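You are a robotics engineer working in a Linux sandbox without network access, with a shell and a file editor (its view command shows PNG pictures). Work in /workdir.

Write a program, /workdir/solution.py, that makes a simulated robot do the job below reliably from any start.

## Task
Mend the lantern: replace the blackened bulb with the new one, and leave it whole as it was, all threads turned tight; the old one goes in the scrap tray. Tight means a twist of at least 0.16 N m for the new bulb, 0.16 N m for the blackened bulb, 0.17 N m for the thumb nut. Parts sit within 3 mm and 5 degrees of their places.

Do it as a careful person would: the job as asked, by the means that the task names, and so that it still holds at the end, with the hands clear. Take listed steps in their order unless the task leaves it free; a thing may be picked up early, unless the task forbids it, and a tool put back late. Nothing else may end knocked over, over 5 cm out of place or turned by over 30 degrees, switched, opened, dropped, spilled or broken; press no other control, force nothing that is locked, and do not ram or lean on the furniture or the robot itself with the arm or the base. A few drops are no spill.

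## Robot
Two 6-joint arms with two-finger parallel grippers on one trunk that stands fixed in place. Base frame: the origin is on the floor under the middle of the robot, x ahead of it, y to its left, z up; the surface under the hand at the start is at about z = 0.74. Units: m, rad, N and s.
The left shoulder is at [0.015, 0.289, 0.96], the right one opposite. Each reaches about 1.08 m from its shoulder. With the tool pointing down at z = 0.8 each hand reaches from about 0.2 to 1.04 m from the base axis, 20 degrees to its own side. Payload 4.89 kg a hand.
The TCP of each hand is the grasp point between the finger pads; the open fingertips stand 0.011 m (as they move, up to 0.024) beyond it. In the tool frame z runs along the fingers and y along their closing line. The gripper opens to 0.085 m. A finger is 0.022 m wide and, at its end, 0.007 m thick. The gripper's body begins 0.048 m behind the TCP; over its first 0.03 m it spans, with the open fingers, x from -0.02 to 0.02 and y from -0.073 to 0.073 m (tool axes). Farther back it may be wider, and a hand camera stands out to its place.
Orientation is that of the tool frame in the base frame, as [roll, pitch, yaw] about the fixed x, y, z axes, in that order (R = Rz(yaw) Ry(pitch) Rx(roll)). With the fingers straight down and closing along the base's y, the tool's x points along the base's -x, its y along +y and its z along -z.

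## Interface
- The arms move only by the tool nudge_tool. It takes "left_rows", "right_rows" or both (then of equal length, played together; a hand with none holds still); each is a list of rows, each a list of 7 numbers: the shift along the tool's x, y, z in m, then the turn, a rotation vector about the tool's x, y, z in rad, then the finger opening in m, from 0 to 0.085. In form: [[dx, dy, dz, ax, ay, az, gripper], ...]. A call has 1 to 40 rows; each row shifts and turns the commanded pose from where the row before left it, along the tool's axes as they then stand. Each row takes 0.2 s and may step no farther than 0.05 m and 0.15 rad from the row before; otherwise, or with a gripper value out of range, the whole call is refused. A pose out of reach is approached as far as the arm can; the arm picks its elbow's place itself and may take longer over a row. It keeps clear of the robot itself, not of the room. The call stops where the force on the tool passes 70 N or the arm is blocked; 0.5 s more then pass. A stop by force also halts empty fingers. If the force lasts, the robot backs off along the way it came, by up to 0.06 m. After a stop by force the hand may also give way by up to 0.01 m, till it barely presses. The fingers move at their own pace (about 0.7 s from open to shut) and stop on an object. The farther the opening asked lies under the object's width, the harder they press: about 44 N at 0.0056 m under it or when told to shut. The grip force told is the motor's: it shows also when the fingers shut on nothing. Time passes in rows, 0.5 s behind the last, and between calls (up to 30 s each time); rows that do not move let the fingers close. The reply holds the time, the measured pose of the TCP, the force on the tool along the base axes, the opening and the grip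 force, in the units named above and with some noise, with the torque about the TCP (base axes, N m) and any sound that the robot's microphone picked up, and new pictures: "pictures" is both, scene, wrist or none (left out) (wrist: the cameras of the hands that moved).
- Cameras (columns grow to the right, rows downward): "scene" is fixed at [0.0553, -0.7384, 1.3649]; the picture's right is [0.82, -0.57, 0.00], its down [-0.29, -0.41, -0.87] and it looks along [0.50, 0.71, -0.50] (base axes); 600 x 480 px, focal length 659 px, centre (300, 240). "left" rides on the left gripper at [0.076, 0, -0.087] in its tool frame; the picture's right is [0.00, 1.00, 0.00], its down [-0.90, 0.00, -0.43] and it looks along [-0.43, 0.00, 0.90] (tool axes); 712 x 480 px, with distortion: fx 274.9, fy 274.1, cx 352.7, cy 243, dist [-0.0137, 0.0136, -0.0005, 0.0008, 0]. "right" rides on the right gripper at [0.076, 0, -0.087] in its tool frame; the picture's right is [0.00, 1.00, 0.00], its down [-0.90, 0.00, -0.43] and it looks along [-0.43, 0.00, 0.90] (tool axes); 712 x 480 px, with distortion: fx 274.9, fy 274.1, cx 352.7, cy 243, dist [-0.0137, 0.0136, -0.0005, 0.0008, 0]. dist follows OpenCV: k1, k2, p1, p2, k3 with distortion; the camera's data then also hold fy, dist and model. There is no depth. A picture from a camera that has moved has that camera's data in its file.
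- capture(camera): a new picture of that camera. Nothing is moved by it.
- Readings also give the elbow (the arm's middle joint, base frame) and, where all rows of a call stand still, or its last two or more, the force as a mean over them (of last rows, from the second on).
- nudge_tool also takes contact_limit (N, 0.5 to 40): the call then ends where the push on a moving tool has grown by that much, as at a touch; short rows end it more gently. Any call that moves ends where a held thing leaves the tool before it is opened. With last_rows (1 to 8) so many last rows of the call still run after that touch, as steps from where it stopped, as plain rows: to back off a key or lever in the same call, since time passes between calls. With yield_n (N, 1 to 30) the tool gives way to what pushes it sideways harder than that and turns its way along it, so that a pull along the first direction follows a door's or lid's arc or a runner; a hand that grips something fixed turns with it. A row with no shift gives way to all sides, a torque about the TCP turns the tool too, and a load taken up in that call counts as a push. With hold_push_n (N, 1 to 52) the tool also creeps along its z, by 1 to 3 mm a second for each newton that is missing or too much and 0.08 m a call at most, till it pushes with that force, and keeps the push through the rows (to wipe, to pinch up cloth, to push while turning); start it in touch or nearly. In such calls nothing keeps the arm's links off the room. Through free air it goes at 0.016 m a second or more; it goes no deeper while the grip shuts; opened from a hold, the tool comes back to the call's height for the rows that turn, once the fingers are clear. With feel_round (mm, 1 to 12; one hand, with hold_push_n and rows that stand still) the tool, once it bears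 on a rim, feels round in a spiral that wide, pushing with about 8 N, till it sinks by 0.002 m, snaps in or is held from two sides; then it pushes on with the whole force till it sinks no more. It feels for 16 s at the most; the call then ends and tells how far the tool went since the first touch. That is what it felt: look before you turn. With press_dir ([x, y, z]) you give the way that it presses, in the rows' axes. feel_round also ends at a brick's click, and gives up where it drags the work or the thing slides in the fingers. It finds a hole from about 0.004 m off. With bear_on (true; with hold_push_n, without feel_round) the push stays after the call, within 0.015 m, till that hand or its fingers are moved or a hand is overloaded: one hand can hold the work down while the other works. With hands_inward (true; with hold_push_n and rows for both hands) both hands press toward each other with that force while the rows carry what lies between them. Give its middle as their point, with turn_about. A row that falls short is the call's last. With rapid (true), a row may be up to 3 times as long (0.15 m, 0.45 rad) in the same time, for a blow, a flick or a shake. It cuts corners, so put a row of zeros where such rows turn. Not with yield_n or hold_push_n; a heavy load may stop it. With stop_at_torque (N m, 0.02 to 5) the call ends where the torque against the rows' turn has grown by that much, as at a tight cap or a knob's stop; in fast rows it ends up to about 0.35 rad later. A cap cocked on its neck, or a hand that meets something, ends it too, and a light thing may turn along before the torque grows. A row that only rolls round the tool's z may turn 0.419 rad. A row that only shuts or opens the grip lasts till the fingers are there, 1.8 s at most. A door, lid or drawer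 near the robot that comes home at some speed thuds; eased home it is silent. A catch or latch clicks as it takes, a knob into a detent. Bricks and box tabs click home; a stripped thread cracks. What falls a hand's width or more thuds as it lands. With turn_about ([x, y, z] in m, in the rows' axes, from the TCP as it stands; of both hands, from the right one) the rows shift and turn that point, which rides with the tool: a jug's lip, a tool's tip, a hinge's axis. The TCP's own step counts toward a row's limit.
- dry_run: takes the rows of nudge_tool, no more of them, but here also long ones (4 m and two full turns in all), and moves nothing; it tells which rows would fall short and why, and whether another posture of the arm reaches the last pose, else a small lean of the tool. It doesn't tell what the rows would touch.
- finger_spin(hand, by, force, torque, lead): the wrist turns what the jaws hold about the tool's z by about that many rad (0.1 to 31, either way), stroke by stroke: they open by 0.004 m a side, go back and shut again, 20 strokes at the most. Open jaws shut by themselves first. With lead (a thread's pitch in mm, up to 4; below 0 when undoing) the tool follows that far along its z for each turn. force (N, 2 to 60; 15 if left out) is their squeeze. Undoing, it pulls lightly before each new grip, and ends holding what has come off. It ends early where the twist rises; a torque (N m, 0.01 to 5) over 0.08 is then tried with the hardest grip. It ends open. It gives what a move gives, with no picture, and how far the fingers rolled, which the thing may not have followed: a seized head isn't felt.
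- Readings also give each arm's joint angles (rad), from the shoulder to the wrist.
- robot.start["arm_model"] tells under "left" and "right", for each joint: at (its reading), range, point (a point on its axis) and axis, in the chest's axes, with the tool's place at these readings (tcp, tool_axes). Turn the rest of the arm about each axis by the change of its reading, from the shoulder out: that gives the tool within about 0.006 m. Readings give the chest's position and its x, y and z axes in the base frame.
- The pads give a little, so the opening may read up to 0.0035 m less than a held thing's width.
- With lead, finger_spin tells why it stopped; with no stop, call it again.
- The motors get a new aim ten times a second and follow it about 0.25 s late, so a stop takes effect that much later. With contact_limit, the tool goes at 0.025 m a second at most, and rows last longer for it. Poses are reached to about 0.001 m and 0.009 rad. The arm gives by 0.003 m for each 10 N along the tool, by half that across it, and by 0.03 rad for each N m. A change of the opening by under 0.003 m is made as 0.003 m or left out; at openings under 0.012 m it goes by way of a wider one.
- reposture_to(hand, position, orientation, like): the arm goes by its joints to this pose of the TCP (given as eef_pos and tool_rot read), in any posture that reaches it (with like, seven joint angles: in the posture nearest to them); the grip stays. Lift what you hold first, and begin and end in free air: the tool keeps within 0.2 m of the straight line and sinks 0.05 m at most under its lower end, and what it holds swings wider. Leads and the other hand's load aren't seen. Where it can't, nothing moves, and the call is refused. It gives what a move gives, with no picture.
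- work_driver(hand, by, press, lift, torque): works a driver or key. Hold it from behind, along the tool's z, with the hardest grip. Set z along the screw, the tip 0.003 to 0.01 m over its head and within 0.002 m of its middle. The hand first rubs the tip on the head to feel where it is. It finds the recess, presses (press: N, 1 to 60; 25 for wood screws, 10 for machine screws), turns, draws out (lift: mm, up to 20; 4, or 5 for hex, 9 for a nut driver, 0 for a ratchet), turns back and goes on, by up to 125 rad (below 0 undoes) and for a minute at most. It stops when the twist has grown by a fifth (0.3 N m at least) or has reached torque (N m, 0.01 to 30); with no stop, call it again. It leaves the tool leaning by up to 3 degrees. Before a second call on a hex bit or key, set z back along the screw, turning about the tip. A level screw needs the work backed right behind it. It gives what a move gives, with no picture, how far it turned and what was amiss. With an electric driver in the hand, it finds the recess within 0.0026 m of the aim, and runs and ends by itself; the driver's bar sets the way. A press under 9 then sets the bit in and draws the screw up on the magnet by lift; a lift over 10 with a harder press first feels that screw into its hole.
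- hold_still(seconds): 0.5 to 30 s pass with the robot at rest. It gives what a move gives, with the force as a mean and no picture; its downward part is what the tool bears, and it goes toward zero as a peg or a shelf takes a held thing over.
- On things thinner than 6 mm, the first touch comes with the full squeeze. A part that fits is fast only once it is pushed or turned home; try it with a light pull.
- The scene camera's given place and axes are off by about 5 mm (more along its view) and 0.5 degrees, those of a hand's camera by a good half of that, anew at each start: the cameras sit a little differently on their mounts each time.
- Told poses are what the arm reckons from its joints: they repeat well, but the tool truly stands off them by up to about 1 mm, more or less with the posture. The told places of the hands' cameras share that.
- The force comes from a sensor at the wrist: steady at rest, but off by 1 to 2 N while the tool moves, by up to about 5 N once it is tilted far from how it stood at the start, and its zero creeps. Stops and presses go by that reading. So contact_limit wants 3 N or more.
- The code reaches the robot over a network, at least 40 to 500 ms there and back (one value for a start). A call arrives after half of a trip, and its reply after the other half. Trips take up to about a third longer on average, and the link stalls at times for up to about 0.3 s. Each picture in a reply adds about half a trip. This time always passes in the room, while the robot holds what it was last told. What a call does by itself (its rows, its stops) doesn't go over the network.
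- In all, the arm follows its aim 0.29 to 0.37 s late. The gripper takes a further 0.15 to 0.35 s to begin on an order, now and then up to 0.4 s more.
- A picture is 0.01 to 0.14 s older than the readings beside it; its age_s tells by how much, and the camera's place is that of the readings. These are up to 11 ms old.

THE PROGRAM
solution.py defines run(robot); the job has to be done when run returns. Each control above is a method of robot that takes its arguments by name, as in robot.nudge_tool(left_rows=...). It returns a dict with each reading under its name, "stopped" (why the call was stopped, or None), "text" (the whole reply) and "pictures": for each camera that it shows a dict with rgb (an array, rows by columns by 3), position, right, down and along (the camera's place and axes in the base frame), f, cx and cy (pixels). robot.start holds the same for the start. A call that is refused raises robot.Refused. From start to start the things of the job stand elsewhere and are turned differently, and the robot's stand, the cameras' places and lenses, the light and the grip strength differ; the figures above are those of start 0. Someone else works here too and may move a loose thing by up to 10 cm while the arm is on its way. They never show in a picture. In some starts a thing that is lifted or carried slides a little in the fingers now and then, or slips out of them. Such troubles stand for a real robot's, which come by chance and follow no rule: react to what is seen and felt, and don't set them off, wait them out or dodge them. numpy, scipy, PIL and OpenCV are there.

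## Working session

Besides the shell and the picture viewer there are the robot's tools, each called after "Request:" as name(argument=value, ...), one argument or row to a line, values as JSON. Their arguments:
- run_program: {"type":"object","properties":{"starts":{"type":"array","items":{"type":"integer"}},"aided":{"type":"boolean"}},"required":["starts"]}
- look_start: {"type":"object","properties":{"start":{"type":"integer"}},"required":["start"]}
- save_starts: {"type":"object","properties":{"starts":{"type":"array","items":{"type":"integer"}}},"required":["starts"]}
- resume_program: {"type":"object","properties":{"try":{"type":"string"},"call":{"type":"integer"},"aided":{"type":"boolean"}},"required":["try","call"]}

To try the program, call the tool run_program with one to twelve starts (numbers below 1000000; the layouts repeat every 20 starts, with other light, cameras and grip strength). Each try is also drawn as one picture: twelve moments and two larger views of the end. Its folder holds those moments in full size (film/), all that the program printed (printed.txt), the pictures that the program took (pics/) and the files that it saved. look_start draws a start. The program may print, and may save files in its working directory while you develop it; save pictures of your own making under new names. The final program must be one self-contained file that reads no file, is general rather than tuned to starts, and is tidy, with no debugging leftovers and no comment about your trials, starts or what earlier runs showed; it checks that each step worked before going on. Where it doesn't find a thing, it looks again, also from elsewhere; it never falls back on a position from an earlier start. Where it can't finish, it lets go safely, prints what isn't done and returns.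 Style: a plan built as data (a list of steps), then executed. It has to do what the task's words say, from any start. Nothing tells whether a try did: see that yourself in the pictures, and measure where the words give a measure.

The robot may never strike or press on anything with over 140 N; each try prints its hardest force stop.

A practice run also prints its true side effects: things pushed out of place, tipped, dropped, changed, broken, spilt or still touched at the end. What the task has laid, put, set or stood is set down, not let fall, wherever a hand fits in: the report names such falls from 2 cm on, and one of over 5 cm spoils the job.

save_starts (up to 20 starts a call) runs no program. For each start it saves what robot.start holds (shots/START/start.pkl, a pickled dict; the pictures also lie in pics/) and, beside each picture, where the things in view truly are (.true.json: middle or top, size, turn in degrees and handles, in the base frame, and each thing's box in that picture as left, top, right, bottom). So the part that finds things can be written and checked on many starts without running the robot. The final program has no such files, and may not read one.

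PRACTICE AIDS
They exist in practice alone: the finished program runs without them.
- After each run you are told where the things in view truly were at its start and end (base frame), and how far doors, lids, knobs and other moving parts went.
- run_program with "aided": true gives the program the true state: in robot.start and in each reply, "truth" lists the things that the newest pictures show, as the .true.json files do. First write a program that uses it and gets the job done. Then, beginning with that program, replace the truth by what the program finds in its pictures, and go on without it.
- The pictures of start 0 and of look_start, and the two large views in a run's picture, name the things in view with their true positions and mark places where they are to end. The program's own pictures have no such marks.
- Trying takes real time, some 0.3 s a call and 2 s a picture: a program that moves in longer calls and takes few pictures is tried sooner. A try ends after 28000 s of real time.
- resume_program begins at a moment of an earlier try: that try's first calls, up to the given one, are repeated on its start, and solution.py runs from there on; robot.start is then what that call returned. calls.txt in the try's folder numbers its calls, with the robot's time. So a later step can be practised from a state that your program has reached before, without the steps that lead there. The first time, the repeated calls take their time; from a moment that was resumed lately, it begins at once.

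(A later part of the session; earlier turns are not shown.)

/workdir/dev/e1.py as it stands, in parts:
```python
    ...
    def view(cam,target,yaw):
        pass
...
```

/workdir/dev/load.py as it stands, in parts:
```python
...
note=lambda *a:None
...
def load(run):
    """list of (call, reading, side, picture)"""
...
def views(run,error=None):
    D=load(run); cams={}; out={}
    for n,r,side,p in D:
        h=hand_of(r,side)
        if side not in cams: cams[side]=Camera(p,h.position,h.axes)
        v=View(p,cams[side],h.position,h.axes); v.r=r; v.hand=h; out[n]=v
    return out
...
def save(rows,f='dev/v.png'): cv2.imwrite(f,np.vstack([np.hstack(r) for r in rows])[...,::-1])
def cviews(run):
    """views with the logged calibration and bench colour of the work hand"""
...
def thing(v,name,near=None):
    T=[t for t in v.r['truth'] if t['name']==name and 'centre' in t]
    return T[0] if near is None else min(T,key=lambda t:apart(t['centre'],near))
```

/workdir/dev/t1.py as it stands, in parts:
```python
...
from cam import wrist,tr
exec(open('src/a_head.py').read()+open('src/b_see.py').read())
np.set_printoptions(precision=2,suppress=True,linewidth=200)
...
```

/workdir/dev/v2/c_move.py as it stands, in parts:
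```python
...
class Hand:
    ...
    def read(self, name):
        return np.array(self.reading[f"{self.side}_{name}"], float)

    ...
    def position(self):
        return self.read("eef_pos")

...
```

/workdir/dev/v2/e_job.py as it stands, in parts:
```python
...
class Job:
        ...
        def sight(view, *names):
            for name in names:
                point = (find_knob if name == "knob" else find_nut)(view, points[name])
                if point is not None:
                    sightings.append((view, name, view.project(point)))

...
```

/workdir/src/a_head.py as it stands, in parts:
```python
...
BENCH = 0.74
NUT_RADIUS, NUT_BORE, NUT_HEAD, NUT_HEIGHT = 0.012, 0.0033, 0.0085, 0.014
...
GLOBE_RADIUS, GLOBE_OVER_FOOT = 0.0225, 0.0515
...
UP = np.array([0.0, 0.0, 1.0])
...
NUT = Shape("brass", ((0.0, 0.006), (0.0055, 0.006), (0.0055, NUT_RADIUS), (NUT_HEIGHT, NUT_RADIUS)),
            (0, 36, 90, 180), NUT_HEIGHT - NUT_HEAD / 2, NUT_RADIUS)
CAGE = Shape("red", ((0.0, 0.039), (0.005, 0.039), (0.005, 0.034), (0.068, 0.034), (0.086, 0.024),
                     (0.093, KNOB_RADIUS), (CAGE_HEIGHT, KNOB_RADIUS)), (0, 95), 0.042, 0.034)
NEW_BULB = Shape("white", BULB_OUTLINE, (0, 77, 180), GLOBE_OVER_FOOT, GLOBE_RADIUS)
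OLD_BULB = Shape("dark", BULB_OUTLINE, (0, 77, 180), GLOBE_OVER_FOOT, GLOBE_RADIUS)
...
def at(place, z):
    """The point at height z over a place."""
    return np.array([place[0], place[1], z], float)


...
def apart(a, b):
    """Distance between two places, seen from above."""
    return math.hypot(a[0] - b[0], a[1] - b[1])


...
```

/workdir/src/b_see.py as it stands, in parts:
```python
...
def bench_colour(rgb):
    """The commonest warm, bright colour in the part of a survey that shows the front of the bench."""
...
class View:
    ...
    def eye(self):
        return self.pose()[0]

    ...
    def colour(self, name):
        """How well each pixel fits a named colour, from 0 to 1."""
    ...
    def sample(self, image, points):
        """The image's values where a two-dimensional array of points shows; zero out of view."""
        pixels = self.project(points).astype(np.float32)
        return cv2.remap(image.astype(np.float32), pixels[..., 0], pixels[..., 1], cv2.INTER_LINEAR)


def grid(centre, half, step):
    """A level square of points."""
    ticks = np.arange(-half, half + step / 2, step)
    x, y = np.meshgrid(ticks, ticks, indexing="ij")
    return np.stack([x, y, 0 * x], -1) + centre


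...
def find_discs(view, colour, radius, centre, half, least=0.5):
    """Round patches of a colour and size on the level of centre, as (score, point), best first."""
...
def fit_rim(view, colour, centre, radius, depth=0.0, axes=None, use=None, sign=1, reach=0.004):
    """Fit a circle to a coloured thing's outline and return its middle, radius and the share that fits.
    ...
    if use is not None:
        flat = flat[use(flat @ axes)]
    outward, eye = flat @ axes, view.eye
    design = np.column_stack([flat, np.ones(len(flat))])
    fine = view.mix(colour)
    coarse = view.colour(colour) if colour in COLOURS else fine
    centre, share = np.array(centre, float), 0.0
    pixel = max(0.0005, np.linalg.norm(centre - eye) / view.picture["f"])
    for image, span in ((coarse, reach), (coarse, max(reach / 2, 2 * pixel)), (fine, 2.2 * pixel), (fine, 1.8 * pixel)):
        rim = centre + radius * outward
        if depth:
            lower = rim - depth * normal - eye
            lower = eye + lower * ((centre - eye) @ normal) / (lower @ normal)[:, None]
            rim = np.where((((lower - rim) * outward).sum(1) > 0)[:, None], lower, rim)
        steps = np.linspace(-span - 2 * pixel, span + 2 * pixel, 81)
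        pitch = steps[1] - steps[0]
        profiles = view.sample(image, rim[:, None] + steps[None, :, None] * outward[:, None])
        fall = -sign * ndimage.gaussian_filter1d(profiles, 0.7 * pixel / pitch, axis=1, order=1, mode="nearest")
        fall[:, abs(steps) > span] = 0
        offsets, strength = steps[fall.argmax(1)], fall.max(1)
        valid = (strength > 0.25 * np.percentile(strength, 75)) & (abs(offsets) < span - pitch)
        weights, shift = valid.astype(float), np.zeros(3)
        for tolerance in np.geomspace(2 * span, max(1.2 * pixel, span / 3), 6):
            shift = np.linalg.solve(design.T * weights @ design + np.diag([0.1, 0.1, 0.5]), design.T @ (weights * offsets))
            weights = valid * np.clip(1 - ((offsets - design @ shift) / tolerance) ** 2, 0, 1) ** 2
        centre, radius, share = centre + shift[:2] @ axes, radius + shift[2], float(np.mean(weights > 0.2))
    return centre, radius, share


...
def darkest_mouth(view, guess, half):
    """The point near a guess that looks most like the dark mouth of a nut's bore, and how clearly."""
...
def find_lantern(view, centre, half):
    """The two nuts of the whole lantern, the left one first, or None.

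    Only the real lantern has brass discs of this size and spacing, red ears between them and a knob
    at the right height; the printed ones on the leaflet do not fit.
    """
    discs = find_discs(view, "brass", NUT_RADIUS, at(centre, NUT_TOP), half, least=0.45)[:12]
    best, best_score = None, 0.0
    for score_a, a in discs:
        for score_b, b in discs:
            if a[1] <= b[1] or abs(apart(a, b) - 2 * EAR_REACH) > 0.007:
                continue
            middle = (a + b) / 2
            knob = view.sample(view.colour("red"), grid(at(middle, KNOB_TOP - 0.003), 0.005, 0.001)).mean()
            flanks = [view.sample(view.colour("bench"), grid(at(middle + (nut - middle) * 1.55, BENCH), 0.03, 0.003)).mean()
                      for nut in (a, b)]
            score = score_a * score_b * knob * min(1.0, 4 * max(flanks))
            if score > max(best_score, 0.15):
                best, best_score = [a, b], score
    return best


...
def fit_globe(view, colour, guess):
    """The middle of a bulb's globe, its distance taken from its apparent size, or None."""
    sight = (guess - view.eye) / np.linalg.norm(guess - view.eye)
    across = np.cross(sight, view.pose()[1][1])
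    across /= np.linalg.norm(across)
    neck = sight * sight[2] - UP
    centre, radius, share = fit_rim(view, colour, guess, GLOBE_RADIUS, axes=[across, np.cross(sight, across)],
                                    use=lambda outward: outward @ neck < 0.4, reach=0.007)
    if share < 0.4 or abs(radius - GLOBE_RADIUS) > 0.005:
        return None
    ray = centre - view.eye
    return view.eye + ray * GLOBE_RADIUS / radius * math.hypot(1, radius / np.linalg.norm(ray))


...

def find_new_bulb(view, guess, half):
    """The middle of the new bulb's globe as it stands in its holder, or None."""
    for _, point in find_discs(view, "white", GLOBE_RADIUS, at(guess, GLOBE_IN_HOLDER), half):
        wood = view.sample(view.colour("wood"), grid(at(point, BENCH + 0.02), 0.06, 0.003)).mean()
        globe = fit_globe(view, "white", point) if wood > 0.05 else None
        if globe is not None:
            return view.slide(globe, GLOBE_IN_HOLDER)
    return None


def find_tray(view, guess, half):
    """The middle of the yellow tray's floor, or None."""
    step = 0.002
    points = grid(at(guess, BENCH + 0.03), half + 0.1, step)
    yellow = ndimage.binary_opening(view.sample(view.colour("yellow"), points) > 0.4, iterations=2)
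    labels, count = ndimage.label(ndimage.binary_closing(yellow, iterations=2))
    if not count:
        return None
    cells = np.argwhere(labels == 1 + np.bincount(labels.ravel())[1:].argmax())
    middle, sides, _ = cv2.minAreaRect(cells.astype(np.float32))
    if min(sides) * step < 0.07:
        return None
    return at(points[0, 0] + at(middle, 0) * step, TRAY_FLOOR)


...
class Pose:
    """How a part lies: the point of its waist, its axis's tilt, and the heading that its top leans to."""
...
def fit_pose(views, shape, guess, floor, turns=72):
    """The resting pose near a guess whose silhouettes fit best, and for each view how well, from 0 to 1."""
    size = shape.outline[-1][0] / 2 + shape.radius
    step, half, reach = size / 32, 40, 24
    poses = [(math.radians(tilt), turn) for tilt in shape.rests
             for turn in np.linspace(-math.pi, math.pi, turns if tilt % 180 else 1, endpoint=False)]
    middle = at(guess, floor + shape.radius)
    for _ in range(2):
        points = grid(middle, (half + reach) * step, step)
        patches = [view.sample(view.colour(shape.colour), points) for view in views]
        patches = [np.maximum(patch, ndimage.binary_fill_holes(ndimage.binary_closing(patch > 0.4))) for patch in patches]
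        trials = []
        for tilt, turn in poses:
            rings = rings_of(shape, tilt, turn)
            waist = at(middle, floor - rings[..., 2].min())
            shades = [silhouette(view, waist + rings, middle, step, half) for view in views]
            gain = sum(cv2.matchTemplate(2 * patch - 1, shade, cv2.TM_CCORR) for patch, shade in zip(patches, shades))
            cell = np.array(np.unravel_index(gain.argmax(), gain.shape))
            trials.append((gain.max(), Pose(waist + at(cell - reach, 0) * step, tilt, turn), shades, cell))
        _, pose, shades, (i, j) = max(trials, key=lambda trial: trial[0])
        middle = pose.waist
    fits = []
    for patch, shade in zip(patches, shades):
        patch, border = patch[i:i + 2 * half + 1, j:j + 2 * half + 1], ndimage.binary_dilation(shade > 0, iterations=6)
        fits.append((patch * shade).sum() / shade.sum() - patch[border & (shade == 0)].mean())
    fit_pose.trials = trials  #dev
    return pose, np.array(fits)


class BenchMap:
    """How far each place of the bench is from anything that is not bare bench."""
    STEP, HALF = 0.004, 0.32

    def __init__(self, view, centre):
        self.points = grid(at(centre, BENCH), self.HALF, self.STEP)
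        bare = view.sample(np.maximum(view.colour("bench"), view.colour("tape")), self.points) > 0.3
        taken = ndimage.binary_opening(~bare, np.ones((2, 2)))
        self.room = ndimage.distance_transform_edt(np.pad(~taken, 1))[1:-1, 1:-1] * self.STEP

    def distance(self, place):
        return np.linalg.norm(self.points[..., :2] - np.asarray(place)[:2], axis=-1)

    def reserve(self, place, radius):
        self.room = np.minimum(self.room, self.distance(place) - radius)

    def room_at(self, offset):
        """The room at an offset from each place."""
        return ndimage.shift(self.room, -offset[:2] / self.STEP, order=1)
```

```bash
cd /workdir && python - <<'E'
p='src/b_see.py'; s=open(p).read()
a=s.index('def find_new_bulb('); b=s.index('def find_tray(')
s=s[:a]+s[b:]
s=s.replace('''class BenchMap:''','''def find_part(view, shape, guess, half, avoid):
    """The waist of the part nearest to a guess, whose height is that of the ground, or None."""
    discs = find_discs(view, shape.colour, shape.radius * 1.1, guess + shape.radius * UP, half, least=0.2)[:12]
    for _, point in sorted(discs, key=lambda item: apart(item[1], guess)):
        pose, fits = fit_pose([view], shape, point, guess[2], turns=12)
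        if fits[0] > 0.65 and all(apart(pose.waist, other) > 0.02 for other in avoid):
            return pose.waist
    return None


def read_pose(views, shape, guess, floor):
    """How a part lies, from views all round it, the first from straight above; None where they disagree.

    A nut that leans on its rim has the outline of a standing one, but its bore is off the middle.
    """
    pose, fits = fit_pose(views, shape, guess, floor)
    clear = [view for view, fit in zip(views, fits) if fit > 0.85 * np.median(fits)]
    pose, fits = fit_pose(clear, shape, pose.waist, floor)
    note("pose", pose.waist * 1000, round(math.degrees(pose.tilt)), round(math.degrees(pose.heading)), fits)  #dev
    if len(clear) < 3 or fits.min() < 0.6:
        return None
    if shape is NUT and pose.tilt < 1:
        top = fit_rim(views[0], "brass", at(pose.waist, floor + NUT_HEIGHT), NUT_RADIUS, depth=NUT_HEAD)[0]
        off = darkest_mouth(views[0], top, 0.0048)[0] - top
        leans = np.linalg.norm(off) > 0.0016
        note("bore off", off * 1000)  #dev
        pose = Pose(at(top, pose.waist[2]), math.radians(NUT.rests[1]) * leans, math.atan2(off[1], off[0]))
    return pose


class BenchMap:''')
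s=s.replace("    fit_pose.trials = trials  #dev\n","")
s=s.replace('''    for image, span in ((coarse, reach), (coarse, max(reach / 2, 2 * pixel)), (fine, 2.2 * pixel), (fine, 1.8 * pixel)):
''','''    passes = (coarse, reach), (coarse, max(reach / 2, 2 * pixel)), (fine, 2.2 * pixel), (fine, 1.8 * pixel)
    for image, span in passes:
''')
s=s.replace('''            shift = np.linalg.solve(design.T * weights @ design + np.diag([0.1, 0.1, 0.5]), design.T @ (weights * offsets))
''','''            weighted = design.T * weights
            shift = np.linalg.solve(weighted @ design + np.diag([0.1, 0.1, 0.5]), weighted @ offsets)
''')
s=s.replace('''            flanks = [view.sample(view.colour("bench"), grid(at(middle + (nut - middle) * 1.55, BENCH), 0.03, 0.003)).mean()
                      for nut in (a, b)]
            score = score_a * score_b * knob * min(1.0, 4 * max(flanks))
''','''            flanks = [grid(at(middle + (nut - middle) * 1.55, BENCH), 0.03, 0.003) for nut in (a, b)]
            on_bench = max(view.sample(view.colour("bench"), flank).mean() for flank in flanks)
            score = score_a * score_b * knob * min(1.0, 4 * on_bench)
''')
s=s.replace('''        patches = [np.maximum(patch, ndimage.binary_fill_holes(ndimage.binary_closing(patch > 0.4))) for patch in patches]
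''','''        patches = [np.maximum(patch, ndimage.binary_fill_holes(ndimage.binary_closing(patch > 0.4)))
                   for patch in patches]
''')
s=s.replace('''        patch, border = patch[i:i + 2 * half + 1, j:j + 2 * half + 1], ndimage.binary_dilation(shade > 0, iterations=6)
        fits.append((patch * shade).sum() / shade.sum() - patch[border & (shade == 0)].mean())
''','''        patch = patch[i:i + 2 * half + 1, j:j + 2 * half + 1]
        border = ndimage.binary_dilation(shade > 0, iterations=6) & (shade == 0)
        fits.append((patch * shade).sum() / shade.sum() - patch[border].mean())
''')
s=s.replace('''    across = np.cross(sight, view.pose()[1][1])
    across /= np.linalg.norm(across)
    neck = sight * sight[2] - UP
    centre, radius, share = fit_rim(view, colour, guess, GLOBE_RADIUS, axes=[across, np.cross(sight, across)],''','''    sideways = np.cross(sight, view.pose()[1][1])
    sideways /= np.linalg.norm(sideways)
    neck = sight * sight[2] - UP
    centre, radius, share = fit_rim(view, colour, guess, GLOBE_RADIUS, axes=[sideways, np.cross(sight, sideways)],''')
open(p,'w').write(s)
E
cat > dev/t15.py <<'E'
exec(open('dev/load.py').read())
import multiprocessing as mp
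SH={'thumb nut':NUT,'caged glass':CAGE,'new bulb':NEW_BULB,'blackened bulb':OLD_BULB}
def one(run):
    V=cviews(run); out=[]; cam=list(V.values())[-1].camera
    L=np.array(thing(list(V.values())[2],'caged glass')['centre']); cnt={}
    vs=[(n,v) for n,v in V.items() if v.camera is cam and 0.95<v.hand.position[2] and n>25]
    for n,v in vs[::2]:
        for name,sh in SH.items():
            T=[t for t in v.r['truth'] if t['name']==name and 'centre' in t]
            nad=at(v.eye,BENCH)+[0.04 if v.hand.position[2]<1 else 0.14,0,0]; half=0.13 if v.hand.position[2]<1 else 0.25
            discs=find_discs(v,sh.colour,sh.radius*1.1,nad+sh.radius*UP,half,least=0.2)[:12]; res=[]
            for _,p in discs:
                pose,f=fit_pose([v],sh,p,BENCH,turns=12)
                d=min([apart(t['centre'],pose.waist) for t in T] or [9]); res.append((pose.waist,f[0],d))
                if f[0]>0.55 and d>0.03 and apart(pose.waist,L)>0.02 and not (name=='thumb nut' and apart(pose.waist,L)<0.09): out.append(('FP',name,run,n,round(float(f[0]),2),((pose.waist-L)[:2]*1000).round()))
            for t in T:
                c=np.array(t['centre'])
                if c[2]<{'thumb nut':0.755,'caged glass':0.8}.get(name,0.79) and apart(c,nad)<half*0.7 and c[0]-v.eye[0]>-0.03:
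                    g=[(f,apart(w,c)) for w,f,d in res if apart(w,c)<0.03]
                    f,d=max(g) if g else (0,0)
                    out.append(('TP',name,run,n,round(float(f),2),round(d*1000),round(v.hand.position[2],2)))
    return out
if __name__=='__main__':
    runs=[r[5:] for r in sorted(glob.glob(sys.argv[1]))]
    cv2.setNumThreads(1)
    R=sum(mp.Pool(4).map(one,runs),[]); pickle.dump(R,open('dev/t15.pkl','wb'))
    for name in SH:
        for hi in (0,1):
            T=[r for r in R if r[0]=='TP' and r[1]==name and (r[6]>1)==hi]
            if T: print(name,hi,len(T),np.percentile([r[4] for r in T],[0,5,25,50]),'err',np.percentile([r[5] for r in T],[50,90,100]),[(r[2][-2:],r[3],r[4]) for r in T if r[4]<0.66][:8])
        F=sorted([r for r in R if r[0]=='FP' and r[1]==name],key=lambda r:-r[4]); print('  FP',len(F),sum(r[4]>0.65 for r in F),[(r[2][-2:],r[3],r[4],list(map(int,r[5]))) for r in F[:7]])
E
nproc; time OMP_NUM_THREADS=1 python dev/t15.py 'runs/01[35]_*'
```

```text
2
thumb nut 0 28 [0.88 0.9  0.93 0.94] err [1. 2. 2.] []
thumb nut 1 32 [0.82 0.84 0.86 0.87] err [1.5 3.  3. ] []
  FP 65 13 [('77', 27, 0.85, [246, 114]), ('77', 104, 0.84, [245, 112]), ('77', 185, 0.83, [244, 112]), ('44', 27, 0.82, [229, 127]), ('44', 102, 0.81, [229, 129]), ('44', 201, 0.81, [229, 127]), ('44', 119, 0.79, [230, 127])]
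caged glass 0 18 [0.7  0.71 0.74 0.79] err [2. 3. 4.] []
caged glass 1 2 [0.8  0.8  0.8  0.81] err [2.5 2.9 3. ] []
  FP 21 0 [('50', 186, 0.6, [298, -156]), ('51', 28, 0.6, [270, -138]), ('51', 105, 0.6, [268, -137]), ('72', 104, 0.6, [279, -148]), ('75', 27, 0.6, [260, -136]), ('75', 104, 0.6, [260, -136]), ('75', 185, 0.6, [261, -137])]
new bulb 0 17 [0.85 0.9  0.92 0.93] err [1.  1.4 3. ] []
new bulb 1 55 [0.85 0.91 0.93 0.94] err [2. 7. 9.] []
  FP 156 12 [('78', 476, 0.83, [157, -173]), ('75', 436, 0.74, [-254, -226]), ('78', 107, 0.74, [164, -176]), ('78', 541, 0.72, [164, -176]), ('78', 472, 0.71, [164, -176]), ('77', 202, 0.7, [72, -183]), ('77', 226, 0.69, [70, -183])]
blackened bulb 0 16 [0.8  0.88 0.94 0.96] err [ 2.   8.5 13. ] []
blackened bulb 1 6 [0.61 0.61 0.62 0.62] err [21.  24.5 26. ] [('67', 516, 0.63), ('72', 275, 0.62), ('72', 553, 0.62), ('75', 559, 0.61), ('78', 257, 0.62)]
  FP 62 23 [('44', 220, 0.72, [-106, -89]), ('78', 107, 0.72, [31, -53]), ('78', 107, 0.71, [38, -40]), ('51', 205, 0.7, [-102, -95]), ('49', 185, 0.69, [-111, -75]), ('78', 107, 0.69, [31, -48]), ('63', 181, 0.68, [33, -49])]
real	2m0.292s
user	3m33.769s
sys	0m5.456s
```

```bash
cd /workdir && python - <<E
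exec(open('dev/load.py').read())
rows=[[],[]]; 
for run in sorted(glob.glob('runs/01[35]_*')):
    V=cviews(run[5:])
    for n,v in V.items():
        T=[t for t in v.r['truth'] if t['name']=='blackened bulb' and t['centre'][2]<0.79 and apart(t['centre'],v.eye)<0.03]
        if T and v.hand.position[2]<0.99:
            c=np.array(T[0]['centre'])+[0,0,0.0145]; g=grid(c,0.014,0.001); px=np.stack([v.sample(v.rgb[...,k],g) for k in range(3)],-1).reshape(-1,3)+0.01
            r=np.log(px[:,0]/px[:,1]); b=np.log(px[:,2]/px[:,1]); d=find_discs(v,'dark',GLOBE_RADIUS,c,0.03,least=0.1)
            print(run[-2:],'G %.2f'%np.median(px[:,1]),'r',np.percentile(r,[10,50,90]),'b',np.percentile(b,[10,50,90]),'disc %.2f'%d[0][0], find_tray(v,c,0.12) is not None, v.camera.bench_colour.round())
            if run[-2:] in ('60','72','74','76','44','67'): rows[0].append(patch(v,c,0.07,0.0006)); rows[1].append(patch(v,c,0.07,0.0006,v.colour('dark')))
            break
save(rows)
E
```

```text
44 G 0.35 r [-0.01  0.01  0.03] b [-0.01  0.02  0.05] disc 0.85 True [176. 168. 144.]
45 G 0.34 r [-0.01  0.01  0.03] b [0.   0.03 0.05] disc 0.86 True [154. 144. 122.]
48 G 0.34 r [0.   0.02 0.04] b [-0.01  0.02  0.04] disc 0.85 True [199. 179. 147.]
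49 G 0.40 r [-0.01  0.01  0.03] b [0.   0.03 0.06] disc 0.84 True [175. 165. 145.]
50 G 0.46 r [0.   0.02 0.04] b [-0.01  0.02  0.05] disc 0.78 True [174. 154. 123.]
51 G 0.44 r [-0.01  0.01  0.03] b [0.   0.03 0.06] disc 0.84 True [166. 152. 130.]
60 G 0.40 r [-0.01  0.01  0.03] b [0.   0.03 0.06] disc 0.84 False [181. 172. 151.]
62 G 0.41 r [-0.    0.01  0.03] b [0.01 0.04 0.06] disc 0.85 True [169. 160. 140.]
63 G 0.33 r [-0.01  0.01  0.03] b [0.   0.03 0.06] disc 0.85 True [210. 193. 164.]
66 G 0.41 r [-0.01  0.01  0.04] b [-0.    0.03  0.05] disc 0.84 True [161. 146. 125.]
67 G 0.36 r [-0.01  0.01  0.03] b [-0.01  0.03  0.06] disc 0.85 True [175. 162. 138.]
72 G 0.37 r [-0.    0.02  0.04] b [-0.01  0.02  0.05] disc 0.86 False [191. 166. 137.]
73 G 0.34 r [-0.    0.02  0.04] b [-0.01  0.03  0.05] disc 0.86 True [180. 161. 135.]
74 G 0.38 r [-0.01  0.01  0.04] b [-0.    0.03  0.06] disc 0.86 False [176. 163. 141.]
75 G 0.36 r [-0.    0.02  0.04] b [-0.01  0.02  0.05] disc 0.84 True [175. 152. 126.]
76 G 0.41 r [-0.01  0.01  0.03] b [0.01 0.04 0.06] disc 0.84 False [167. 159. 139.]
77 G 0.41 r [-0.    0.01  0.03] b [0.01 0.03 0.06] disc 0.86 True [155. 143. 124.]
78 G 0.34 r [-0.01  0.02  0.04] b [-0.01  0.03  0.05] disc 0.84 True [176. 163. 141.]
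```

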